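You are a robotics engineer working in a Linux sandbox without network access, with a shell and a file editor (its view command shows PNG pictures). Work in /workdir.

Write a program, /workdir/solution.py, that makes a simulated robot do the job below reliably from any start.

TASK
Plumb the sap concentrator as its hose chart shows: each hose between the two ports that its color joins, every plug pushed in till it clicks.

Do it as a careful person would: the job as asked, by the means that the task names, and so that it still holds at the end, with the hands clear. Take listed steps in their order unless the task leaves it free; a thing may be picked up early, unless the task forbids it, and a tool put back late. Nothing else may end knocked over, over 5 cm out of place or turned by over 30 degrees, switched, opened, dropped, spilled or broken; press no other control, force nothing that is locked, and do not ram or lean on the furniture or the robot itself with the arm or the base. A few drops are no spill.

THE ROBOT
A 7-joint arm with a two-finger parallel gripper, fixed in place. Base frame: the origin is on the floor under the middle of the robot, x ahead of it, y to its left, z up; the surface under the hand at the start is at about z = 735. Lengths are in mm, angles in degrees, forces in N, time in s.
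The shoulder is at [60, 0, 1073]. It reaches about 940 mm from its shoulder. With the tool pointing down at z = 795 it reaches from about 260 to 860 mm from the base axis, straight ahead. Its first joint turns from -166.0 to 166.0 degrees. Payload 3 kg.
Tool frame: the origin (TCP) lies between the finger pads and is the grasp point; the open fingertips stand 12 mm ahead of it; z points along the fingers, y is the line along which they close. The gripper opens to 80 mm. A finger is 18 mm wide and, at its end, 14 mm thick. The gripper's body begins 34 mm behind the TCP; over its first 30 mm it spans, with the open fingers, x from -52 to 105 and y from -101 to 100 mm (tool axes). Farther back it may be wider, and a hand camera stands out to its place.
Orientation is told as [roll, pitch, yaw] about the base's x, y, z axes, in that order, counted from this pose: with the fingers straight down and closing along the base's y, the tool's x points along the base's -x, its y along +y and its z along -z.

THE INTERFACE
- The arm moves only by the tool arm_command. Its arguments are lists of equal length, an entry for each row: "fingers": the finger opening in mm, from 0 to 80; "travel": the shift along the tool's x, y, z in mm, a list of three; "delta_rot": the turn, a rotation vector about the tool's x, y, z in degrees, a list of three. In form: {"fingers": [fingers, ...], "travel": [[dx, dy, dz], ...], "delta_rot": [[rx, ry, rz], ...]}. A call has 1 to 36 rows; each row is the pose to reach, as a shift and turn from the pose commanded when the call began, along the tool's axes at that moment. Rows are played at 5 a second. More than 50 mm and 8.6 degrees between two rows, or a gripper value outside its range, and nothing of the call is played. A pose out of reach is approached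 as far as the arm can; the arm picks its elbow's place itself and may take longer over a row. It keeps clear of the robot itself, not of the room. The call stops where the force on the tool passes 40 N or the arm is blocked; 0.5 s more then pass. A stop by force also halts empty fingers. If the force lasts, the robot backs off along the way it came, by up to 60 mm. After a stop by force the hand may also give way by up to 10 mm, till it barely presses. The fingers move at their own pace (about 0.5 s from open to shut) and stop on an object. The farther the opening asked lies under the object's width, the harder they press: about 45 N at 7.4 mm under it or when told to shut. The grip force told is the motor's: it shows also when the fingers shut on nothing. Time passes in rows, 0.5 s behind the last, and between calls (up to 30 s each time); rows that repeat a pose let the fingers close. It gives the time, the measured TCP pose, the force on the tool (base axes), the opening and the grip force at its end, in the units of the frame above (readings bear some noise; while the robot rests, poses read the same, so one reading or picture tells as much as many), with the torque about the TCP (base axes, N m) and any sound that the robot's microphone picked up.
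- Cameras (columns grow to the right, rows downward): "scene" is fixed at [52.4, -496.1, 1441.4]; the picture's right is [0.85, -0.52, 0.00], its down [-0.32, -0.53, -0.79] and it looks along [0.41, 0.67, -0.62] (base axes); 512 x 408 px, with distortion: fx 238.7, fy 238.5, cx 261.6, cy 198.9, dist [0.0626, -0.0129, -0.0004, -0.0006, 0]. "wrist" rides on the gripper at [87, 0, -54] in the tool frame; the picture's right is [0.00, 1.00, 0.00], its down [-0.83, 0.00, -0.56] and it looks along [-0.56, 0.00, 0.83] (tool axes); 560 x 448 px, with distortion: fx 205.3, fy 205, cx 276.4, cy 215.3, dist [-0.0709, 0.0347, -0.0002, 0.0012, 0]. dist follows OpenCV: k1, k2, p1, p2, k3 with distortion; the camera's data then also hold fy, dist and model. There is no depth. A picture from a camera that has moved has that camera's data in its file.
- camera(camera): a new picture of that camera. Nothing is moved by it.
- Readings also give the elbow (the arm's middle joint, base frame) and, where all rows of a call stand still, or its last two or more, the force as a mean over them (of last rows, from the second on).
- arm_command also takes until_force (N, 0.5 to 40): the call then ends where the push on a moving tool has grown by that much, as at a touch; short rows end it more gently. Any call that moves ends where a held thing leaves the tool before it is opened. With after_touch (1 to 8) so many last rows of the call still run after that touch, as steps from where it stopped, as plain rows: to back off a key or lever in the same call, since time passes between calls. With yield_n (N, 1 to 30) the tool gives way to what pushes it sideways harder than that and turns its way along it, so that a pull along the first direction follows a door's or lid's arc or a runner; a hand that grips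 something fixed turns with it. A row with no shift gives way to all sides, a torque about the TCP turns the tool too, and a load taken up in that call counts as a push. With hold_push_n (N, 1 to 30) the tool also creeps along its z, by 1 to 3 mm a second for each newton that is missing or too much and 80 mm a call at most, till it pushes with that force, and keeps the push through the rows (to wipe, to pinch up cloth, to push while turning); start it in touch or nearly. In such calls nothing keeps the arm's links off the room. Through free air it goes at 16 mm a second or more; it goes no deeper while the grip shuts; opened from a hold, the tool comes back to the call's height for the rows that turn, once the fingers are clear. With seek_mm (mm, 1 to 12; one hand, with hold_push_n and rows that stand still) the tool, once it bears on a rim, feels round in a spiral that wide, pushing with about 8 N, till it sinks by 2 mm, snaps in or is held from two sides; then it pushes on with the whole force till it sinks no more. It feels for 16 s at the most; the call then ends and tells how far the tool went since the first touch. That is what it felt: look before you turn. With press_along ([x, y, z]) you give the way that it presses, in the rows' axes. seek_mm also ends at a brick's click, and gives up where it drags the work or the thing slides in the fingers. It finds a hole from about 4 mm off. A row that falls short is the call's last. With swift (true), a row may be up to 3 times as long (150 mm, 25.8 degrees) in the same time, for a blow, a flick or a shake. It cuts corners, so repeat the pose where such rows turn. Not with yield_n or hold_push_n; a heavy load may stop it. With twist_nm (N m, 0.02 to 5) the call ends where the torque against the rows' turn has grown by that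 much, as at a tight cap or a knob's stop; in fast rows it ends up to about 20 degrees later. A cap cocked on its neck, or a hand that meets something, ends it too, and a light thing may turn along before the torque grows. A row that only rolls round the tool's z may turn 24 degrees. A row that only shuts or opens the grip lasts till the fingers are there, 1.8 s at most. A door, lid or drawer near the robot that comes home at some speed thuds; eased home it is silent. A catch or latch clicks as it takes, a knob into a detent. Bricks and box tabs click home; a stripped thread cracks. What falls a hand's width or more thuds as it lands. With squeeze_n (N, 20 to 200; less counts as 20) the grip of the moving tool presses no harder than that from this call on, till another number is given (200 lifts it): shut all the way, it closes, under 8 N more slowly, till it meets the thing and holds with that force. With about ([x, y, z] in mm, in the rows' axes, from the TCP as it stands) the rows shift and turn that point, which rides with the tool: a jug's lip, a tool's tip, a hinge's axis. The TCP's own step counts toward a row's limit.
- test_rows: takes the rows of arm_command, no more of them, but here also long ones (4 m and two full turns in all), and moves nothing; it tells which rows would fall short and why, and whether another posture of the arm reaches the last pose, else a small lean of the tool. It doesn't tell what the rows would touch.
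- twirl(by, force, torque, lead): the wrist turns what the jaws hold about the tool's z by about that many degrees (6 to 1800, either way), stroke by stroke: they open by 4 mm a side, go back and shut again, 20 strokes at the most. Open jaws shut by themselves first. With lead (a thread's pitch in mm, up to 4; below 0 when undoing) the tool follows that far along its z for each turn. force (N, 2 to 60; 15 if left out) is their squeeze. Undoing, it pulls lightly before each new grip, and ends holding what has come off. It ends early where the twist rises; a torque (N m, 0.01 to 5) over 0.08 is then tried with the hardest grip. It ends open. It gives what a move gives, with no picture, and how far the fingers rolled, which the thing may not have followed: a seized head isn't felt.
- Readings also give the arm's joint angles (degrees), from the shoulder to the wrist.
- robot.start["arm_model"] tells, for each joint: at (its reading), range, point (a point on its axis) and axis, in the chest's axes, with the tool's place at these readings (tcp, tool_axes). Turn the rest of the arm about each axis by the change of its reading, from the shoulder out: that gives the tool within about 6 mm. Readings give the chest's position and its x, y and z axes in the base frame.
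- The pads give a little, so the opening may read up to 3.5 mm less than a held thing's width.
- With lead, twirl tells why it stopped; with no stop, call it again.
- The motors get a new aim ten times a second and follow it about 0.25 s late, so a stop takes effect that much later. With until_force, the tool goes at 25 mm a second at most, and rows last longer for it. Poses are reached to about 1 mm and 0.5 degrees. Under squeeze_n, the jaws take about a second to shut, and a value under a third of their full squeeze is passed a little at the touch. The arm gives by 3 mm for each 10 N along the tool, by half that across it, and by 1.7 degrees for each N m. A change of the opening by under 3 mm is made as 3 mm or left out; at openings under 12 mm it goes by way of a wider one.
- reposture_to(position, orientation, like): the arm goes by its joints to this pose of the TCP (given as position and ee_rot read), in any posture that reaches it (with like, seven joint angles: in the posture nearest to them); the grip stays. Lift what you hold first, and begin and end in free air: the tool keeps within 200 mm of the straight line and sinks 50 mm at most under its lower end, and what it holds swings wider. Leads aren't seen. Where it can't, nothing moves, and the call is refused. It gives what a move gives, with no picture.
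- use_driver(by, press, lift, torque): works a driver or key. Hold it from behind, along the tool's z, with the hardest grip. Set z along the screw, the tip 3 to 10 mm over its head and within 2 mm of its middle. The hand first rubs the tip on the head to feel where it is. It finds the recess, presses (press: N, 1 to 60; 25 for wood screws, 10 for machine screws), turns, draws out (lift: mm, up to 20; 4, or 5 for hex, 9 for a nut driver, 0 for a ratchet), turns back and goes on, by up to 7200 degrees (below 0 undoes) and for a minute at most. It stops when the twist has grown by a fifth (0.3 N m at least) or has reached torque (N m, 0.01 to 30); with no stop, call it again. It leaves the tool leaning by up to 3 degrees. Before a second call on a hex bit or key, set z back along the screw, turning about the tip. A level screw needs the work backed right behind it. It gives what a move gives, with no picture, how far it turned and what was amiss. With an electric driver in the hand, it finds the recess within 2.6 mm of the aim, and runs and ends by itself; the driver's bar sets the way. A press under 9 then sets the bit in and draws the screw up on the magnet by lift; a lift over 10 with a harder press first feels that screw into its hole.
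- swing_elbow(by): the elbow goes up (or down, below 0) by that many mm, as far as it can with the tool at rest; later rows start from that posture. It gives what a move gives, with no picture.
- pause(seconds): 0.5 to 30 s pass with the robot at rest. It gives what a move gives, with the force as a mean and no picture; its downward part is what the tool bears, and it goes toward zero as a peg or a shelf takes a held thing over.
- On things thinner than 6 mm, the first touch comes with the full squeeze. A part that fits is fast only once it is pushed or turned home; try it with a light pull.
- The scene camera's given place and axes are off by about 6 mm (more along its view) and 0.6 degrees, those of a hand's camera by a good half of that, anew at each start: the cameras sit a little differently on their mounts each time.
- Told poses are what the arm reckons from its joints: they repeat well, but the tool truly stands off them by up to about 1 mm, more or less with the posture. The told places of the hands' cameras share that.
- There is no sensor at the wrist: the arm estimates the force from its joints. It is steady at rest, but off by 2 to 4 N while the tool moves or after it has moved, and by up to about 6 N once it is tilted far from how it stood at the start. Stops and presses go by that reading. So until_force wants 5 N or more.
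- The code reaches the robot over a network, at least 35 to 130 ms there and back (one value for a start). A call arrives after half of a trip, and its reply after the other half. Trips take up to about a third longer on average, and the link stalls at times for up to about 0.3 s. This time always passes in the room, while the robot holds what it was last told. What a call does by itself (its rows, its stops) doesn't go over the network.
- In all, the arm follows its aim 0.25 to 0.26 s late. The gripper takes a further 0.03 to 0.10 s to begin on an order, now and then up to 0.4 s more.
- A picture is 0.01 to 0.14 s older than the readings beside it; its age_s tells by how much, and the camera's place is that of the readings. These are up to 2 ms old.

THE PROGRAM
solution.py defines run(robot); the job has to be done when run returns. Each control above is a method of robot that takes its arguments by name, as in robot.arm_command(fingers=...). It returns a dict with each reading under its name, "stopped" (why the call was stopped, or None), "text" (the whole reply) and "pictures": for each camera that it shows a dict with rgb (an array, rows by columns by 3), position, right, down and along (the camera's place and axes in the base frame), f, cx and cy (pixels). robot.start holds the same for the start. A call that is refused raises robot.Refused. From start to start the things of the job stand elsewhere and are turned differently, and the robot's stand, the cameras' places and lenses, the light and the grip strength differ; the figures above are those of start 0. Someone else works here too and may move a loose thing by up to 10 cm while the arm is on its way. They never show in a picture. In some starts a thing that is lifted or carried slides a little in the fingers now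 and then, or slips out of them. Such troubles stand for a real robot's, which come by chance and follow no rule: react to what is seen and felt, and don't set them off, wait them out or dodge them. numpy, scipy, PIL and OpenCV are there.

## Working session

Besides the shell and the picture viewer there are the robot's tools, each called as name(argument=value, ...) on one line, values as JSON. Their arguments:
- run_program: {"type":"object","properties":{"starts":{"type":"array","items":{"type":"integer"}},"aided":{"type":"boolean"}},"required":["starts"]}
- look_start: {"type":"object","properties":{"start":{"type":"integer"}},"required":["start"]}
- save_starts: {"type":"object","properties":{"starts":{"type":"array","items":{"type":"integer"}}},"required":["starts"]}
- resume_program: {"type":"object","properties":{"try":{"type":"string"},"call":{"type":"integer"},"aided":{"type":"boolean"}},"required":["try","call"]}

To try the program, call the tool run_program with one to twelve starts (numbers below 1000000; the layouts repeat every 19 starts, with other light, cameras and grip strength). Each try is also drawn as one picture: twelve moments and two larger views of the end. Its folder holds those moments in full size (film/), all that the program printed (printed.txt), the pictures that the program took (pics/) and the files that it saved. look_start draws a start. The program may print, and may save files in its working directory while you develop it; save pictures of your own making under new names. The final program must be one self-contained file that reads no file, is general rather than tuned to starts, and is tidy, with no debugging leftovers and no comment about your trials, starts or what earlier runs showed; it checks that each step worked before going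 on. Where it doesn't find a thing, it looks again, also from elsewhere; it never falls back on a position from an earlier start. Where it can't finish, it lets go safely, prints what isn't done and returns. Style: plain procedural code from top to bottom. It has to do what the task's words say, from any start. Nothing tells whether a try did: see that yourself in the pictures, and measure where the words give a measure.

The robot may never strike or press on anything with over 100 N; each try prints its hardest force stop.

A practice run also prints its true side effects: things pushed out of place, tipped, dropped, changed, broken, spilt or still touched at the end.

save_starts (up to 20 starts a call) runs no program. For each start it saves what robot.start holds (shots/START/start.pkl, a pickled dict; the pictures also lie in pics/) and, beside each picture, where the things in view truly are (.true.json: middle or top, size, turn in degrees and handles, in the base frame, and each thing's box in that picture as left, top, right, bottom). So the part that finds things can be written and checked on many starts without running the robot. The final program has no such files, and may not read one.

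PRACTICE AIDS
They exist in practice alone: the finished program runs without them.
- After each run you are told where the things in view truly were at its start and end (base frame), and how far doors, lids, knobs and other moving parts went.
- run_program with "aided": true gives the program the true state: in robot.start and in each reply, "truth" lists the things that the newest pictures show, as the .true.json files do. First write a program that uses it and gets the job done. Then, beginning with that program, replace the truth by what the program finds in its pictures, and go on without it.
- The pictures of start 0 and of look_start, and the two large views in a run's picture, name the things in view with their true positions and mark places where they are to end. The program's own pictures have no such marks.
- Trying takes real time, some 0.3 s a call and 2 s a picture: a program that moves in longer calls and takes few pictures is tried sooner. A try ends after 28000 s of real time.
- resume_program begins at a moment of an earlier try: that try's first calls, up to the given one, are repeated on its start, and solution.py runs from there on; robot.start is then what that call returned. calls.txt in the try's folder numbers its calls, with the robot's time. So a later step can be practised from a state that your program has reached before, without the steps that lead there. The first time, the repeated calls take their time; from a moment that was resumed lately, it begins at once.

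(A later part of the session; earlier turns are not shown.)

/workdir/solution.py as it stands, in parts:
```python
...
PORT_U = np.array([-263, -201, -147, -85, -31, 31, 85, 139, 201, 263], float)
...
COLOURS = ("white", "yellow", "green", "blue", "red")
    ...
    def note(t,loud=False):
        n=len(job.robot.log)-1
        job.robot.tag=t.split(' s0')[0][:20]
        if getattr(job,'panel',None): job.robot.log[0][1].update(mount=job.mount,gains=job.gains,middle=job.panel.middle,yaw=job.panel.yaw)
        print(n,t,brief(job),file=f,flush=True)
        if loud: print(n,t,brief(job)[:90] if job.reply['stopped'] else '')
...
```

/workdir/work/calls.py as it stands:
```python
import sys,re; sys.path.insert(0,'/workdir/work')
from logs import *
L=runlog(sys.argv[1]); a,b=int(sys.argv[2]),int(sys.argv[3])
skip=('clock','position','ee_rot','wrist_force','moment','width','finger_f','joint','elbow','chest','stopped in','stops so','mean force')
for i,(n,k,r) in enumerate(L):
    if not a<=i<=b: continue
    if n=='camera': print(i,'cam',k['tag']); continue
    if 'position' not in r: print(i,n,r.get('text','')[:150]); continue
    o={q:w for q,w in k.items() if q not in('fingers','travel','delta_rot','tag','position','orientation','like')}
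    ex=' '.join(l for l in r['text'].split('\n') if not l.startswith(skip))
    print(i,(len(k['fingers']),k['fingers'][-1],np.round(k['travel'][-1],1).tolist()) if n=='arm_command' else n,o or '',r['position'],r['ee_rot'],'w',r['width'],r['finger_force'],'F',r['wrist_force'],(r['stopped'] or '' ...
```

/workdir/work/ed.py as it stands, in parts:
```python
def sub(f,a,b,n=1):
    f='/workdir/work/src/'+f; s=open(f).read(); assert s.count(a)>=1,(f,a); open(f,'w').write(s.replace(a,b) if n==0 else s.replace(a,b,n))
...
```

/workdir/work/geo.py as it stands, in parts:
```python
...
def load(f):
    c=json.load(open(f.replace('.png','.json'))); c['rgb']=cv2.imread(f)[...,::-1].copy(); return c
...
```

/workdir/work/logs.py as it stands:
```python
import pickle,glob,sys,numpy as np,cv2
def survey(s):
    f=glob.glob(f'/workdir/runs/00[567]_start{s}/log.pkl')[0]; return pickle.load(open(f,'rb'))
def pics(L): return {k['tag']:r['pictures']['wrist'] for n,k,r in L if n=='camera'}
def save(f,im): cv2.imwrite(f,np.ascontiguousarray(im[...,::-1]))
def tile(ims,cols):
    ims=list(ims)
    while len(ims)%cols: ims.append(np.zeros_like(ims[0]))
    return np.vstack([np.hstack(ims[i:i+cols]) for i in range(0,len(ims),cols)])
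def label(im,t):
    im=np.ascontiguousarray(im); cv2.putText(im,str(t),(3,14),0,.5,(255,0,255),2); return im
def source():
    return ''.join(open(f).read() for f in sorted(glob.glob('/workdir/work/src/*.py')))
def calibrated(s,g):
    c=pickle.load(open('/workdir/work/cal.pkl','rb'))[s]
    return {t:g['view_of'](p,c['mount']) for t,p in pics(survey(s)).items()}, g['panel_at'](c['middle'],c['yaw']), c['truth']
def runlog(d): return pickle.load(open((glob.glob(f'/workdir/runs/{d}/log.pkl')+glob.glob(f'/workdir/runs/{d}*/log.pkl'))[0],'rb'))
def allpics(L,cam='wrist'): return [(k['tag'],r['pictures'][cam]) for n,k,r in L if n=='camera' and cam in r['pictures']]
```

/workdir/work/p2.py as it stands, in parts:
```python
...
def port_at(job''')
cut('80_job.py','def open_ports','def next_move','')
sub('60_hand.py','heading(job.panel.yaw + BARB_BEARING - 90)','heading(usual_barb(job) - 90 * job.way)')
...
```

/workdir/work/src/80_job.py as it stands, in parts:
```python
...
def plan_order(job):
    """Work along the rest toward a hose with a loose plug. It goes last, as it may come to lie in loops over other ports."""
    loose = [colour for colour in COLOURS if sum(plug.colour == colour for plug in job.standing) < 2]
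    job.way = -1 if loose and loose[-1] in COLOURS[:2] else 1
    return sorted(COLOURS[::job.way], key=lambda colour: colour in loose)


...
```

```bash
cd /workdir/work; python3 calls.py 033_start63 103 111; grep -n "stops so far" ../runs/033_start56/notes.txt | head -1 | cut -c1-100; cat ../runs/033_start56/notes.txt | cut -c1-60 | tail -22
```

```text
103 cam above 0.78 1.00
104 (3, 31.0, [0.5, 0.2, 24.2]) {'until_force': 15} [481.0, 479.7, 816.4] [0.1, 0.1, 45.1] w 30.5 0.0 F [0.6, -0.3, 0.6]  
105 (2, 31.0, [0.6, -0.2, -0.3]) {'until_force': 15} [481.0, 479.6, 816.5] [0.1, 0.1, 45.1] w 30.5 0.2 F [0.6, -0.3, 0.7]  
106 (4, 31.0, [0.0, 0.0, 35.0]) {'until_force': 9} [480.8, 478.8, 781.5] [0.1, 0.1, 45.1] w 30.5 0.0 F [1.5, 1.2, 1.2]  
107 (4, 0.0, [0.0, 0.0, 0.0])  [480.9, 478.8, 781.6] [0.1, 0.2, 45.1] w 16.5 36.8 F [1.1, 1.1, 0.9] stopped in row 1: the force on the tool passed its limit at 40 N (the  
108 (4, 0.0, [-0.0, 0.0, -26.0]) {'yield_n': 2} [480.7, 479.0, 807.9] [0.1, 0.2, 45.1] w 16.5 36.5 F [2.2, 0.2, -0.6]  
109 (3, 0.0, [0.1, 0.1, -38.0]) {'until_force': 18} [480.4, 478.5, 845.8] [0.1, 0.2, 45.1] w 16.5 36.7 F [0.7, 0.6, -0.3]  
110 (7, 0.0, [83.9, -28.2, 0.2]) {'until_force': 18} [441.0, 399.8, 845.5] [-0.1, -0.2, 82.6] w 16.5 37.2 F [1.7, 2.1, -0.1]  
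111 cam pick green
38:219 port 9 True d19.9 t=384.8 uvh=[258.6  -9.3  27.6] w=15.8 F=[-1.9, 1.8, 28.3]  heard: snap sto
122 above 0.63 1.00 t=203.6 uvh=[ 35.6 138.2  94.7] w=30.7 F
124 pick green s0.65 yaw 48 h0 t=206.1 uvh=[31.4 62.6 79.7] 
132 held s0.61 [ 0.9  1.5 -0. ] p2 z21 true [-1. -0.  0.] t1
135 port 6 True d20.0 t=228.8 uvh=[86.1 -0.  20.6] w=16.5 F=
140 above 0.82 1.00 t=234.7 uvh=[162.5 138.9  94.2] w=30.7 F
142 pick blue s0.78 yaw -3 h0 t=236.2 uvh=[155.5  60.9  79.7
149 held s0.78 [ 0.5  0.8 -0. ] p5 z20 true [-1. -0. -1.] t1
154 port 8 True d20.4 t=260.8 uvh=[203.3  -0.6  19.6] w=16.5
159 above 0.79 1.00 t=266.8 uvh=[ 90.7 137.8  95.1] w=30.7 F
161 pick blue s0.70 yaw -18 h0 t=268.4 uvh=[83.5 60.  79.3] 
168 held s0.85 [ 1.   1.1 -0. ] p3 z21 true [-1. -0. -1.] t0
174 port 5 True d20.1 t=295.3 uvh=[32.5 -0.5 20.7] w=16.5 F=
195 loose red s0.69 uvh [428.  69. -18.] tilt 87 top -113 ba
195 plan 140 pinch 61 slant -75 [-4.    0.    6.75] 24.0 wal
214 held s0.70 [ 1.8  0.9 -0.2] p10 z29 true [-1.  0. -0.] t
219 port 9 True d19.9 t=384.8 uvh=[258.6  -9.3  27.6] w=15.8
236 stock r [7] t=405.4 uvh=[-309.7   79.9  160.4] w=79.9 F=
238 above 0.72 1.00 t=410.7 uvh=[208.8 137.8  93.5] w=31.4 F
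240 pick red s0.59 yaw 27 h-0 t=412.6 uvh=[210.4  59.9  78.1
248 held s0.78 [ 1.8  0.9 -0. ] p1 z21 true [-0. -0.  0.] t1
254 port 7 True d20.5 t=440.5 uvh=[140.5  -0.7  20.5] w=16.5
269 stock  [] t=458.4 uvh=[-309.9   79.2  159.9] w=79.9 F=[0
```

```bash
cd /workdir/work; python3 calls.py 033_start56 205 221; python3 - <<'E'
import sys; sys.path.insert(0,'/workdir/work')
from logs import *
L=runlog('033_start63'); print(L[107][2]['text'])
E
```

```text
205 (17, 0.0, [-56.4, 31.5, 12.0]) {'until_force': 18} [128.9, -655.8, 846.0] [-0.1, 24.9, 44.7] w 15.8 38.2 F [0.3, 2.1, -1.9]  
206 (6, 0.0, [-26.9, -0.0, 58.4]) {'until_force': 12} [128.5, -656.8, 781.9] [-0.2, 24.9, 45.1] w 15.8 38.1 F [-0.9, 1.5, -1.5]  
207 (25, 0.0, [-30.6, -0.0, -28.7]) {'until_force': 25} [154.8, -629.8, 796.0] [-0.2, 0.4, 45.0] w 16.2 37.7 F [-3.9, -3.2, 0.8]  
208 (2, 0.0, [10.0, -0.0, 0.0])  [149.2, -635.1, 794.7] [-0.2, 0.0, 45.1] w 16.2 38.0 F [-0.5, 1.0, 0.1]  
209 (4, 0.0, [-0.5, 0.6, -51.0]) {'until_force': 18} [149.8, -634.7, 845.5] [-0.2, 0.1, 45.1] w 16.2 37.8 F [-0.8, 1.3, -0.5]  
210 (16, 0.0, [-121.0, 109.4, 0.0]) {'until_force': 18} [157.7, -471.6, 845.2] [-0.1, -0.2, -64.8] w 16.2 37.9 F [-0.9, 0.5, -0.1]  
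211 (2, 0.0, [4.0, 13.0, 12.2]) {'until_force': 9} [167.6, -462.7, 833.4] [-0.1, -0.2, -64.7] w 16.2 38.3 F [-1.4, 0.6, 0.3]  
212 (23, 0.0, [0.0, 0.0, 34.0]) {'until_force': 6} [167.7, -462.6, 810.0] [-0.1, -0.2, -64.7] w 16.2 37.9 F [-0.4, 1.5, -0.2] stopped in row 19: the force on the tool changed by as much as was ask 
213 (3, 0.0, [-0.1, -0.1, -36.1]) {'until_force': 18} [167.3, -462.6, 845.9] [-0.1, -0.2, -64.7] w 16.2 38.1 F [-0.2, 1.4, 0.0]  
214 cam plan 140 pinch 61 sl
215 (3, 0.0, [-0.2, -14.4, 16.7])  [154.6, -469.3, 829.5] [0.2, -6.0, -65.3] w 16.2 38.0 F [0.5, 0.5, -0.1]  
216 (2, 0.0, [0.2, 0.3, 0.1])  [154.8, -469.0, 829.4] [-0.2, -6.4, -64.8] w 16.2 38.3 F [0.1, -0.2, -0.2]  
217 (3, 0.0, [1.8, 0.0, 16.9]) {'until_force': 7} [154.7, -468.6, 812.3] [-0.2, -6.4, -64.8] w 16.2 38.3 F [-0.5, 0.8, -0.3]  
218 (2, 0.0, [0.0, 0.0, 0.0]) {'hold_push_n': 30, 'seek_mm': 4, 'press_along': [0.10642564582941351, 0.0, 0.9943206635234895]} [154.9, -464.7, 797.9] [0.5, -7.2, -65.0] w 16.2 38.0 F [-0.4, 1.9, 3.9] stopped in row 2: the force on the tool passed its limit at 40 N (the  the tool went since the first touch: [0.0, 4.2, -11.4]
219 (25, 0.0, [0.0, 0.0, 0.0]) {'hold_push_n': 30, 'yield_n': 2, 'press_along': [0.12533323356430426, -0.008657724159479442, 0.9920769246266613]} [153.8, -462.4, 788.7] [1.0, -10.0, -64.3] w 15.8 37.8 F [-1.9, 1.8, 28.3]  heard: snap
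220 (3, 31.0, [0.0, 0.0, 0.0])  [153.8, -462.2, 788.7] [1.0, -10.0, -64.3] w 31.0 0.0 F [-0.7, 1.7, -0.6]  
221 (3, 31.0, [-0.0, -0.0, -35.0])  [150.9, -454.3, 810.3] [1.1, -8.6, -64.3] w 31.0 0.1 F [-1.5, 0.6, 0.3]  
clock: 176.1
position: [480.9, 478.8, 781.6]
ee_rot: [0.1, 0.2, 45.1]
wrist_force: [1.1, 1.1, 0.9]
mean force: [1.08, 0.57, 3.49]
moment: [0.0, 0.19, -0.03]
width: 16.5
finger_force: 36.8
joint angles: [40.5, 40.6, 8.4, 105.7, -9.4, 34.5, 9.6]
elbow: [256.1, 183.0, 1260.2]
joints allow a turn about the tool's z of: [150.0, -250.0]
chest position: [0.1, -0.1, 1073.1]
chest axes: [[1.0, 0.0, 0.0], [0.0, 1.0, 0.0], [0.0, 0.0, 1.0]]
stops so far: 1, the hardest at 40 N
stopped in row 1: the force on the tool passed its limit at 40 N (the readings are from after the stop); the commanded pose is now the measured one
```

run_program(starts=[58,61,52,64,65,66,67,68], aided=true)

```text
start 58: the program ran to its end; ended at 446 s after 274 calls; force stops 0; side effects: none; picture: runs/034_start58/film.png
truly, at the start (base frame, mm): white hose middle [238.0, 668.0, 785.0]; white hose plug middle [152.0, 734.0, 743.0], turned -85.0 degrees; white hose plug middle [283.0, 583.0, 766.0], turned -32.0 degrees; yellow hose middle [407.0, 574.0, 751.0]; yellow hose plug middle [324.0, 542.0, 766.0], turned -45.0 degrees; yellow hose plug middle [375.0, 491.0, 766.0], turned -45.0 degrees; green hose middle [498.0, 484.0, 751.0]; green hose plug middle [414.0, 451.0, 766.0], turned -45.0 degrees; green hose plug middle [465.0, 400.0, 766.0], turned -45.0 degrees; blue hose middle [588.0, 393.0, 751.0]; blue hose plug middle [505.0, 361.0, 766.0], turned -45.0 degrees; blue hose plug middle [556.0, 310.0, 766.0], turned -45.0 degrees; red hose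 middle [679.0, 303.0, 751.0]; red hose plug middle [595.0, 270.0, 766.0], turned -45.0 degrees; red hose plug middle [646.0, 219.0, 766.0], turned -45.0 degrees; hose rest middle [436.0, 422.0, 748.0], turned -45.0 degrees
truly, at the end (base frame, mm): white hose middle [251.0, 455.0, 794.0]; white hose plug middle [208.0, 559.0, 766.0], turned -173.0 degrees; white hose plug middle [290.0, 477.0, 766.0], turned -175.0 degrees; yellow hose middle [372.0, 511.0, 770.0]; yellow hose plug middle [256.0, 520.0, 766.0], turned -83.0 degrees; yellow hose plug middle [338.0, 438.0, 766.0], turned -83.0 degrees; green hose middle [492.0, 389.0, 774.0]; green hose plug middle [376.0, 401.0, 766.0], turned -79.0 degrees; green hose plug middle [458.0, 318.0, 766.0], turned -83.0 degrees; blue hose middle [549.0, 328.0, 772.0]; blue hose plug middle [420.0, 356.0, 766.0], turned -83.0 degrees; blue hose plug middle [540.0, 236.0, 766.0], turned -82.0 degrees; red hose middle [615.0, 262.0, 770.0]; red hose plug middle [496.0, 279.0, 766.0], turned -99.0 degrees; red hose plug middle [582.0, 194.0, 766.0], turned -83.0 degrees; hose rest middle [436.0, 420.0, 748.0], turned -45.0 degrees
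205 loose white s0.71 uvh [-423.   81.  -18.] tilt 90 top 59 barb -31 el 10 
205 plan 171 pinch 72 slant 78 [4. 0. 8.] 24.0 wall (-369, 80, -6, 0) 
223 held s0.52 [-0.4  0.4 -0.2] p-11 z36 true [-2.  0.  0.] t6 
All ten plugs have clicked into their ports.

start 61: the program ran to its end; ended at 517 s after 317 calls; force stops 0; side effects: none; picture: runs/034_start61/film.png
truly, at the start (base frame, mm): white hose middle [353.0, 623.0, 751.0]; white hose plug middle [244.0, 630.0, 745.0], turned -160.0 degrees; white hose plug middle [320.0, 545.0, 766.0], turned -50.0 degrees; yellow hose middle [443.0, 539.0, 751.0]; yellow hose plug middle [359.0, 506.0, 766.0], turned -45.0 degrees; yellow hose plug middle [410.0, 455.0, 766.0], turned -45.0 degrees; green hose middle [533.0, 448.0, 751.0]; green hose plug middle [450.0, 415.0, 766.0], turned -45.0 degrees; green hose plug middle [501.0, 364.0, 766.0], turned -45.0 degrees; blue hose middle [624.0, 358.0, 751.0]; blue hose plug middle [540.0, 325.0, 766.0], turned -45.0 degrees; blue hose plug middle [591.0, 274.0, 766.0], turned -45.0 degrees; red hose middle [714.0, 267.0, 751.0]; red hose plug middle [631.0, 234.0, 766.0], turned -45.0 degrees; red hose plug middle [682.0, 183.0, 766.0], turned -45.0 degrees; hose rest middle [472.0, 386.0, 748.0], turned -45.0 degrees
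truly, at the end (base frame, mm): white hose middle [347.0, 539.0, 788.0]; white hose plug middle [248.0, 528.0, 766.0], turned -90.0 degrees; white hose plug middle [327.0, 450.0, 766.0], turned -36.0 degrees; yellow hose middle [407.0, 476.0, 771.0]; yellow hose plug middle [291.0, 485.0, 766.0], turned -83.0 degrees; yellow hose plug middle [373.0, 403.0, 766.0], turned -83.0 degrees; green hose middle [528.0, 354.0, 774.0]; green hose plug middle [411.0, 365.0, 766.0], turned -79.0 degrees; green hose plug middle [493.0, 283.0, 766.0], turned -83.0 degrees; blue hose middle [584.0, 292.0, 772.0]; blue hose plug middle [455.0, 321.0, 766.0], turned -83.0 degrees; blue hose plug middle [575.0, 201.0, 766.0], turned -82.0 degrees; red hose middle [651.0, 226.0, 770.0]; red hose plug middle [532.0, 243.0, 766.0], turned -99.0 degrees; red hose plug middle [618.0, 158.0, 766.0], turned -83.0 degrees; hose rest middle [474.0, 384.0, 748.0], turned -45.0 degrees
196 loose white s0.69 uvh [-335.   72.  -14.] tilt 74 top 98 barb -4 el 36 
236 pick white s0.53 yaw -72 h8 
240 pick failed 
261 loose white s0.55 uvh [-237.  -37.   10.] tilt 72 top 130 barb 36 el 12 
261 plan 160 pinch 67 slant 49 [4.  0.  5.5] 24.0 wall (-120, -68, 0, 90) 
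269 shove 4.1 
280 held s0.75 [ 1.9 -0.9 -0. ] p-2 z31 true [-2. -0. -0.] t2 
All ten plugs have clicked into their ports.

start 52: the program ran to its end; ended at 516 s after 312 calls; force stops 0; side effects: none; picture: runs/034_start52/film.png
truly, at the start (base frame, mm): white hose middle [257.0, 545.0, 768.0]; white hose plug middle [224.0, 533.0, 744.0], turned 100.0 degrees; white hose plug middle [318.0, 477.0, 766.0], turned -20.0 degrees; yellow hose middle [443.0, 468.0, 751.0]; yellow hose plug middle [359.0, 435.0, 766.0], turned -45.0 degrees; yellow hose plug middle [410.0, 384.0, 766.0], turned -45.0 degrees; green hose middle [533.0, 378.0, 751.0]; green hose plug middle [450.0, 345.0, 766.0], turned -45.0 degrees; green hose plug middle [501.0, 294.0, 766.0], turned -45.0 degrees; blue hose middle [624.0, 287.0, 751.0]; blue hose plug middle [540.0, 254.0, 766.0], turned -45.0 degrees; blue hose plug middle [591.0, 203.0, 766.0], turned -45.0 degrees; red hose middle [714.0, 197.0, 751.0]; red hose plug middle [631.0, 164.0, 766.0], turned -45.0 degrees; red hose plug middle [682.0, 113.0, 766.0], turned -45.0 degrees; hose rest middle [472.0, 316.0, 748.0], turned -45.0 degrees
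truly, at the end (base frame, mm): white hose middle [261.0, 439.0, 777.0]; white hose plug middle [244.0, 453.0, 766.0], turned -158.0 degrees; white hose plug middle [326.0, 380.0, 766.0], turned -18.0 degrees; yellow hose middle [407.0, 405.0, 771.0]; yellow hose plug middle [291.0, 414.0, 766.0], turned -83.0 degrees; yellow hose plug middle [373.0, 332.0, 766.0], turned -83.0 degrees; green hose middle [527.0, 284.0, 774.0]; green hose plug middle [411.0, 294.0, 766.0], turned -78.0 degrees; green hose plug middle [493.0, 212.0, 766.0], turned -83.0 degrees; blue hose middle [584.0, 221.0, 772.0]; blue hose plug middle [455.0, 250.0, 766.0], turned -83.0 degrees; blue hose plug middle [575.0, 130.0, 766.0], turned -83.0 degrees; red hose middle [650.0, 156.0, 769.0]; red hose plug middle [532.0, 172.0, 766.0], turned -99.0 degrees; red hose plug middle [618.0, 88.0, 766.0], turned -83.0 degrees; hose rest middle [471.0, 315.0, 748.0], turned -45.0 degrees
202 loose white s0.50 uvh [-330.   40.  -17.] tilt 89 top 55 barb -36 el 9 
256 loose white s0.59 uvh [-249.  -39.    7.] tilt 90 top 43 barb -47 el -28 
256 plan 215 pinch 80 slant -90 [-4.  0.  8.] 24.0 wall (-120, -68, 0, 90) 
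276 held s0.55 [ 2.8  0.7 -0.1] p-9 z35 true [ 0.  2. -1.] t4 
All ten plugs have clicked into their ports.

start 64: the program ran to its end; ended at 405 s after 237 calls; force stops 0; side effects: none; picture: runs/034_start64/film.png
truly, at the start (base frame, mm): white hose middle [402.0, 754.0, 751.0]; white hose plug middle [320.0, 728.0, 766.0], turned -45.0 degrees; white hose plug middle [371.0, 676.0, 766.0], turned -46.0 degrees; yellow hose middle [492.0, 663.0, 751.0]; yellow hose plug middle [410.0, 636.0, 766.0], turned -45.0 degrees; yellow hose plug middle [460.0, 585.0, 766.0], turned -46.0 degrees; green hose middle [582.0, 572.0, 751.0]; green hose plug middle [500.0, 545.0, 766.0], turned -45.0 degrees; green hose plug middle [550.0, 494.0, 766.0], turned -46.0 degrees; blue hose middle [672.0, 481.0, 751.0]; blue hose plug middle [589.0, 454.0, 766.0], turned -45.0 degrees; blue hose plug middle [640.0, 402.0, 766.0], turned -46.0 degrees; red hose middle [762.0, 390.0, 751.0]; red hose plug middle [679.0, 362.0, 766.0], turned -45.0 degrees; red hose plug middle [729.0, 311.0, 766.0], turned -46.0 degrees
truly, at the end (base frame, mm): white hose middle [332.0, 676.0, 768.0]; white hose plug middle [279.0, 639.0, 766.0], turned -6.0 degrees; white hose plug middle [360.0, 557.0, 766.0], turned -3.0 degrees; yellow hose middle [388.0, 629.0, 773.0]; yellow hose plug middle [323.0, 595.0, 766.0], turned -7.0 degrees; yellow hose plug middle [404.0, 513.0, 766.0], turned -7.0 degrees; green hose middle [512.0, 508.0, 771.0]; green hose plug middle [443.0, 475.0, 766.0], turned -7.0 degrees; green hose plug middle [525.0, 393.0, 766.0], turned -7.0 degrees; blue hose middle [573.0, 440.0, 772.0]; blue hose plug middle [486.0, 431.0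, 766.0], turned -7.0 degrees; blue hose plug middle [607.0, 311.0, 766.0], turned -7.0 degrees; red hose middle [676.0, 356.0, 771.0]; red hose plug middle [567.0, 351.0, 766.0], turned -75.0 degrees; red hose plug middle [652.0, 267.0, 766.0], turned -43.0 degrees; hose rest middle [519.0, 514.0, 748.0], turned -44.0 degrees
All ten plugs have clicked into their ports.

start 65: the program ran to its end; ended at 472 s after 292 calls; force stops 0; side effects: none; picture: runs/034_start65/film.png
truly, at the start (base frame, mm): white hose middle [402.0, 604.0, 751.0]; white hose plug middle [323.0, 568.0, 766.0], turned -42.0 degrees; white hose plug middle [377.0, 520.0, 766.0], turned -42.0 degrees; yellow hose middle [497.0, 517.0, 751.0]; yellow hose plug middle [419.0, 482.0, 766.0], turned -42.0 degrees; yellow hose plug middle [473.0, 434.0, 766.0], turned -42.0 degrees; green hose middle [590.0, 430.0, 750.0]; green hose plug middle [515.0, 397.0, 766.0], turned -42.0 degrees; green hose plug middle [568.0, 349.0, 766.0], turned -42.0 degrees; blue hose middle [684.0, 343.0, 750.0]; blue hose plug middle [610.0, 312.0, 766.0], turned -42.0 degrees; blue hose plug middle [664.0, 264.0, 766.0], turned -42.0 degrees; red hose middle [777.0, 255.0, 750.0]; red hose plug middle [706.0, 227.0, 766.0], turned -42.0 degrees; red hose plug middle [759.0, 179.0, 766.0], turned -42.0 degrees
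truly, at the end (base frame, mm): white hose middle [338.0, 535.0, 764.0]; white hose plug middle [278.0, 498.0, 766.0], turned -7.0 degrees; white hose plug middle [360.0, 416.0, 766.0], turned -7.0 degrees; yellow hose middle [390.0, 488.0, 772.0]; yellow hose plug middle [322.0, 453.0, 766.0], turned -7.0 degrees; yellow hose plug middle [405.0, 372.0, 766.0], turned -15.0 degrees; green hose middle [507.0, 368.0, 771.0]; green hose plug middle [443.0, 333.0, 766.0], turned -7.0 degrees; green hose plug middle [524.0, 251.0, 766.0], turned -7.0 degrees; blue hose middle [567.0, 297.0, 769.0]; blue hose plug middle [486.0, 289.0, 766.0], turned -7.0 degrees; blue hose plug middle [607.0, 169.0, 766.0], turned -7.0 degrees; red hose middle [672.0, 205.0, 768.0]; red hose plug middle [567.0, 209.0, 766.0], turned -87.0 degrees; red hose plug middle [652.0, 126.0, 766.0], turned -43.0 degrees; hose rest middle [535.0, 371.0, 748.0], turned -42.0 degrees
157 pick failed t=259.6 uvh=[171.  105.3  44.6] w=0.0 F=[-0.2, -0.2, 0.2] stopped in row 4: the held thing
224 pick failed t=364.8 uvh=[296.9 111.5  45.6] w=0.0 F=[0.4, -0.7, 0.7] stopped in row 4: the held thing 
All ten plugs have clicked into their ports.

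start 66: the program ran to its end; ended at 400 s after 249 calls; force stops 0; side effects: none; picture: runs/034_start66/film.png
truly, at the start (base frame, mm): white hose middle [359.0, 568.0, 751.0]; white hose plug middle [279.0, 529.0, 766.0], turned -40.0 degrees; white hose plug middle [334.0, 482.0, 766.0], turned -41.0 degrees; yellow hose middle [457.0, 481.0, 751.0]; yellow hose plug middle [376.0, 446.0, 766.0], turned -41.0 degrees; yellow hose plug middle [431.0, 399.0, 766.0], turned -41.0 degrees; green hose middle [552.0, 396.0, 751.0]; green hose plug middle [473.0, 363.0, 766.0], turned -41.0 degrees; green hose plug middle [528.0, 316.0, 766.0], turned -41.0 degrees; blue hose middle [646.0, 309.0, 750.0]; blue hose plug middle [571.0, 279.0, 766.0], turned -40.0 degrees; blue hose plug middle [625.0, 233.0, 766.0], turned -41.0 degrees; red hose middle [741.0, 223.0, 751.0]; red hose plug middle [668.0, 196.0, 766.0], turned -40.0 degrees; red hose plug middle [723.0, 149.0, 766.0], turned -41.0 degrees
truly, at the end (base frame, mm): white hose middle [314.0, 497.0, 770.0]; white hose plug middle [243.0, 462.0, 766.0], turned -7.0 degrees; white hose plug middle [325.0, 380.0, 766.0], turned -7.0 degrees; yellow hose middle [356.0, 453.0, 772.0]; yellow hose plug middle [287.0, 418.0, 766.0], turned -8.0 degrees; yellow hose plug middle [369.0, 336.0, 766.0], turned -11.0 degrees; green hose middle [476.0, 331.0, 771.0]; green hose plug middle [407.0, 298.0, 766.0], turned -7.0 degrees; green hose plug middle [489.0, 216.0, 766.0], turned -7.0 degrees; blue hose middle [535.0, 261.0, 769.0]; blue hose plug middle [451.0, 254.0, 766.0], turned -6.0 degrees; blue hose plug middle [571.0, 134.0, 766.0], turned -7.0 degrees; red hose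 middle [640.0, 160.0, 767.0]; red hose plug middle [531.0, 173.0, 766.0], turned -95.0 degrees; red hose plug middle [616.0, 90.0, 766.0], turned -44.0 degrees; hose rest middle [494.0, 339.0, 748.0], turned -40.0 degrees
All ten plugs have clicked into their ports.

start 67: the program ran to its end; ended at 392 s after 237 calls; force stops 0; side effects: none; picture: runs/034_start67/film.png
truly, at the start (base frame, mm): white hose middle [329.0, 687.0, 751.0]; white hose plug middle [244.0, 662.0, 766.0], turned -44.0 degrees; white hose plug middle [296.0, 612.0, 766.0], turned -45.0 degrees; yellow hose middle [420.0, 596.0, 751.0]; yellow hose plug middle [336.0, 573.0, 766.0], turned -44.0 degrees; yellow hose plug middle [387.0, 522.0, 766.0], turned -45.0 degrees; green hose middle [511.0, 507.0, 751.0]; green hose plug middle [427.0, 483.0, 766.0], turned -44.0 degrees; green hose plug middle [478.0, 432.0, 766.0], turned -45.0 degrees; blue hose middle [602.0, 417.0, 750.0]; blue hose plug middle [518.0, 393.0, 766.0], turned -44.0 degrees; blue hose plug middle [570.0, 343.0, 766.0], turned -45.0 degrees; red hose middle [693.0, 327.0, 751.0]; red hose plug middle [610.0, 303.0, 766.0], turned -44.0 degrees; red hose plug middle [661.0, 253.0, 766.0], turned -45.0 degrees; hose rest middle [449.0, 454.0, 748.0], turned -44.0 degrees
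truly, at the end (base frame, mm): white hose middle [257.0, 606.0, 769.0]; white hose plug middle [208.0, 568.0, 766.0], turned -6.0 degrees; white hose plug middle [289.0, 486.0, 766.0], turned 6.0 degrees; yellow hose middle [322.0, 556.0, 774.0]; yellow hose plug middle [252.0, 524.0, 766.0], turned -7.0 degrees; yellow hose plug middle [334.0, 442.0, 766.0], turned -7.0 degrees; green hose middle [443.0, 435.0, 771.0]; green hose plug middle [372.0, 404.0, 766.0], turned -7.0 degrees; green hose plug middle [454.0, 322.0, 766.0], turned -7.0 degrees; blue hose middle [506.0, 366.0, 771.0]; blue hose plug middle [416.0, 360.0, 766.0], turned -8.0 degrees; blue hose plug middle [536.0, 240.0, 766.0], turned -7.0 degrees; red hose middle [613.0, 259.0, 765.0]; red hose plug middle [496.0, 280.0, 766.0], turned -87.0 degrees; red hose plug middle [581.0, 196.0, 766.0], turned -44.0 degrees; hose rest middle [444.0, 454.0, 748.0], turned -46.0 degrees
All ten plugs have clicked into their ports.

start 68: the program ran to its end; ended at 397 s after 241 calls; force stops 0; side effects: none; picture: runs/034_start68/film.png
truly, at the start (base frame, mm): white hose middle [358.0, 610.0, 758.0]; white hose plug middle [309.0, 579.0, 766.0], turned -52.0 degrees; white hose plug middle [354.0, 523.0, 766.0], turned -52.0 degrees; yellow hose middle [465.0, 495.0, 750.0]; yellow hose plug middle [389.0, 479.0, 766.0], turned -51.0 degrees; yellow hose plug middle [434.0, 423.0, 766.0], turned -52.0 degrees; green hose middle [549.0, 399.0, 750.0]; green hose plug middle [468.0, 379.0, 766.0], turned -51.0 degrees; green hose plug middle [513.0, 323.0, 766.0], turned -51.0 degrees; blue hose middle [633.0, 301.0, 751.0]; blue hose plug middle [548.0, 279.0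, 766.0], turned -51.0 degrees; blue hose plug middle [593.0, 223.0, 766.0], turned -51.0 degrees; red hose middle [715.0, 202.0, 751.0]; red hose plug middle [628.0, 179.0, 766.0], turned -51.0 degrees; red hose plug middle [673.0, 122.0, 766.0], turned -51.0 degrees; hose rest middle [487.0, 348.0, 748.0], turned -51.0 degrees
truly, at the end (base frame, mm): white hose middle [269.0, 488.0, 754.0]; white hose plug middle [243.0, 462.0, 766.0], turned -7.0 degrees; white hose plug middle [325.0, 380.0, 766.0], turned -3.0 degrees; yellow hose middle [347.0, 448.0, 763.0]; yellow hose plug middle [287.0, 418.0, 766.0], turned -7.0 degrees; yellow hose plug middle [369.0, 336.0, 766.0], turned -6.0 degrees; green hose middle [470.0, 333.0, 770.0]; green hose plug middle [407.0, 298.0, 766.0], turned -8.0 degrees; green hose plug middle [489.0, 216.0, 766.0], turned -7.0 degrees; blue hose middle [540.0, 262.0, 773.0]; blue hose plug middle [451.0, 254.0, 766.0], turned -8.0 degrees; blue hose plug middle [571.0, 134.0, 766.0], turned -7.0 degrees; red hose middle [641.0, 183.0, 770.0]; red hose plug middle [531.0, 175.0, 766.0], turned -71.0 degrees; red hose plug middle [617.0, 90.0, 766.0], turned -51.0 degrees; hose rest middle [485.0, 351.0, 748.0], turned -52.0 degrees
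All ten plugs have clicked into their ports.
```

```bash
cd /workdir/work; python3 - <<'E'
import glob,pickle,numpy as np,os
seen=set()
for f in sorted(glob.glob('/workdir/runs/0[123]*/log.pkl')):
    run=f.split('/')[-2]
    if int(run[:3])<13: continue
    try: L=pickle.load(open(f,'rb'))
    except Exception as e: continue
    c=[(i,np.array(t['centre'])) for i,(n,k,r) in enumerate(L) for t in r.get('truth',[]) if t['name']=='hose rest']
    if len(c)<2: continue
    d=[(np.linalg.norm(b[1]-a[1]),a[0],b[0]) for a,b in zip(c,c[1:])]
    m=max(d); seen.add(run.split('start')[1])
    if m[0]>9: print(run,np.round(m,1))
print(len(seen))
E
```

```text
018_start18 [12.2 39.  41. ]
43
```

```bash
cd /workdir/work; cat ed.py; python3 - <<'E'
from ed import *
sub('80_job.py','''    loose = [colour for colour in COLOURS if sum(plug.colour == colour for plug in job.standing) < 2]
    job.way = -1 if loose and loose[-1] in COLOURS[:2] else 1
    return sorted(COLOURS[::job.way], key=lambda colour: colour in loose)
''','''    place = {colour: PORT_U[ports].mean() for colour, ports in job.wiring.items()}
    loose = [colour for colour in COLOURS if sum(plug.colour == colour for plug in job.standing) < 2]
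    job.way = -1 if loose and max(place[colour] for colour in loose) < 0 else 1
    return sorted(COLOURS, key=lambda colour: (colour in loose, job.way * place[colour]))
''')
E
cat > final.py <<'E'
"""Build the clean solution.py from src (dev lines stripped) and list unused names."""
import glob,re,ast,sys
src=''.join(open(f).read() for f in sorted(glob.glob('/workdir/work/src/*.py')))
lines=[l for l in src.split('\n') if not re.match(r'\s*(job\.note(_held)?\(|job\.dbg\(|dev\(job\))',l)]
text='\n'.join(lines)
text=re.sub(r'\n*\n# -{20,} (.*)\n+',lambda m:'\n\n\n# '+'-'*64+' '+m.group(1)+'\n\n',text).rstrip('\n')+'\n'
tree=ast.parse(text)
names=[n.id for n in ast.walk(tree) if isinstance(n,ast.Name) and isinstance(n.ctx,ast.Load)]
for n in tree.body:
    tops=[n.name] if isinstance(n,ast.FunctionDef) else [t.id for t in getattr(n,'targets',[])] if isinstance(n,ast.Assign) else [a.asname or a.name for a in n.names] if isinstance(n,(ast.Import,ast.ImportFrom)) else []
    for t in tops:
        if t not in names and t!='run': print('unused',t)
    if isinstance(n,ast.FunctionDef):
        loads={m.id for m in ast.walk(n) if isinstance(m,ast.Name) and isinstance(m.ctx,ast.Load)}
        stores={m.id for m in ast.walk(n) if isinstance(m,ast.Name) and isinstance(m.ctx,ast.Store)}|{a.arg for a in n.args.args}
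        if stores-loads-{'_'}: print('unused local',n.name,stores-loads-{'_'})
import builtins
defined={m.id for m in ast.walk(tree) if isinstance(m,ast.Name) and isinstance(m.ctx,ast.Store)}|{m.name for m in ast.walk(tree) if isinstance(m,ast.FunctionDef)}|{m.arg for m in ast.walk(tree) if isinstance(m,ast.arg)}|{a.asname or a.name for m in ast.walk(tree) if isinstance(m,(ast.Import,ast.ImportFrom)) for a in m.names}|set(dir(builtins))
print('undefined',set(names)-defined,'lines',text.count('\n'),'longest',max(map(len,text.split('\n'))))
open(sys.argv[1] if len(sys.argv)>1 else '/workdir/solution.py','w').write(text)
E
python3 final.py /tmp/f.py; awk 'length>130' /tmp/f.py | wc -l; awk 'length>120' /tmp/f.py | wc -l
```

```text
def sub(f,a,b,n=1):
    f='/workdir/work/src/'+f; s=open(f).read(); assert s.count(a)>=1,(f,a); open(f,'w').write(s.replace(a,b) if n==0 else s.replace(a,b,n))
def cut(f,a,b,new):
    f='/workdir/work/src/'+f; s=open(f).read(); i=s.index(a); j=s.index(b,i) if b else len(s); open(f,'w').write(s[:i]+new+s[j:])
undefined set() lines 1199 longest 144
14
32
```

```bash
cd /workdir/work; grep -n '.\{121,\}' src/*.py | grep -v 'job.note' | cut -c1-200
```

```text
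src/30_panel.py:8:    within_reach = (grid[..., 1] > 250) & (np.abs(grid[..., 0]) < 400) & (np.hypot(np.abs(grid[..., 0]) + PORT_U[-1], grid[..., 1]) < 800)
src/30_panel.py:95:            errors = [(project(view_of(picture, x[:6]), ports[found]) - pixels).ravel() for picture, found, pixels in seen]
src/40_plugs.py:46:    points = [start + (end - start) * (k + 0.5) / count + sign * radius * side for k in range(count) for sign in (1, -1)]
src/40_plugs.py:71:    """A function that rates poses of a plug by how well some of its parts, each with a colour and a weight, fit the views."""
src/40_plugs.py:111:    discs = [cv2.getStructuringElement(cv2.MORPH_ELLIPSE, (2 * round(radius * pixels_per_mm(view)) + 1,) * 2) for radius in (5, 13)]
src/40_plugs.py:119:        return [SimpleNamespace(mask=pin_mask, size=2.7, level=-10.0), SimpleNamespace(mask=pale_body_mask, size=4.7, level=15.0)]
src/40_plugs.py:145:    scores = scorer(views, (PLUG_BARB, colour, 0.65), (HOSE_END, colour, 0.35))(np.tile(plug.foot, (len(choices), 1)), choices, 1.5)
src/40_plugs.py:162:        rough += [plug, refine_plug(score, plug.foot + plug.axes @ PLUG_BODY[1], plug.axes * [-1, 1, -1], (2, 2, 2), (6, 6, 6), rounds=3)]
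src/40_plugs.py:163:    found = [refine_plug(score, plug.foot, plug.axes, (2, 2, 2), (8, 8, 8)) for plug in sorted(rough, key=lambda plug: -plug.score)[:6]]
src/50_survey.py:59:    weights = np.array([in_sight(view, feet + 15 * UP) / np.linalg.norm(feet - view.place, axis=1) ** 4 for view in views])
src/50_survey.py:61:    scores = ((scores * weights).sum(1) / np.maximum(weights.sum(0), 1e-15)).reshape(len(COLOURS), *grid.shape[:2]).max(1)
src/60_hand.py:48:    return height(job, job.at) > TRAVEL_HEIGHT - 8 or move(job, at_height(job, job.at, TRAVEL_HEIGHT), step=25, within=5, **guard(job))
src/60_hand.py:52:    """Cross over everything on the table, the wrist turning the way that its joint allows. Returns False if that failed."""
src/60_hand.py:85:    """The pose of a plug in or on a hole, seen from several sides. It counts as seated unless raised fits clearly better."""
src/60_hand.py:88:    raised = max((refine_plug(score, plug.foot + lift * UP, plug.axes, (3, 3, 3), (4, 4, 0), rounds=8) for lift in (10, 17)),
src/60_hand.py:132:    """Slide the open fingers down to a pose, last of all in from aside, and shut them. Returns whether they hold a plug."""
src/60_hand.py:164:        hold = SimpleNamespace(foot=(job.at[2] - plug.foot[2]) * UP, axes=axes.T @ turn((bearing(plug.axes[:, 1]) - 90) * UP), sure=True)
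src/60_hand.py:196:    if not (move(job, touch + 22 * UP, axes, step=20, until_force=9) and follow(job, straight(job, touch - 12 * UP, axes, 1.5), until_force=6)):
src/70_loose.py:6:    return np.vstack([plane_grid(at_height(job, middle, level), job.panel.u, job.panel.v, half_u, half_v, step) for level in levels])
src/70_loose.py:19:        travel(job, within_bounds(job, place + u * job.panel.u + v * job.panel.v, TRAVEL_HEIGHT), square_to_panel(job), 80)
src/70_loose.py:63:    faces += [plane_grid(np.array([0, 0, -34]), x, y, 52, 101, 6.5), plane_grid(np.array([79, 0, -34]), x, y, 26, 45, 6.5)]
src/70_loose.py:94:                                      barb=turn([0, -slant, 0]) @ held[:, 1], aside=5.0 * (not deep) * plug.axes[:, 2] * [1, 1, 0])
src/70_loose.py:111:    course = np.array([reach * unit(barb + bend * job.panel.v) for reach, bend in zip(range(15, 125, 5), np.linspace(0, 0.4, 22))])
src/70_loose.py:112:    return sum(4 * max(28 - np.linalg.norm(hole + course - place, axis=1).min(), 0) for place in places if np.linalg.norm(place - hole) > 10)
src/70_loose.py:124:            options.append((order * abs(off) + 0.1 * twist + max(twist - 110, 0) + hose_in_the_way(job, port, axes @ barb, places), axes))
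src/70_loose.py:129:    """The best pinch for a loose plug, with the wall to right it on if it needs that. Both are None if no pinch has room."""
src/70_loose.py:141:            strain = 0.2 * twist + max(twist - 110, 0) + 0.5 * max(span - 140, 0) + 0.1 * np.linalg.norm(place - pinch.place)
src/70_loose.py:153:    if travel(job, at_height(job, place, TRAVEL_HEIGHT), axes) and holds_plug(job) and move(job, place, step=15, within=1, until_force=12):
src/80_job.py:81:    """Bring a plug that stands in no hole into a port. `partner` is the hole with the hose's other plug, if there is one."""
src/80_job.py:106:        holes = [plug.foot for plug in standing] + [job.panel.ports[port] for port in job.wiring[colour] if port not in ports]
src/80_job.py:112:    """Work along the rest toward a hose with a loose plug. It goes last, as it may come to lie in loops over other ports."""
src/80_job.py:144:    job = SimpleNamespace(robot=robot, mount=np.zeros(6), gains=np.ones(3), fingers=80.0, clicked=False, panel=None, rest=None,
```

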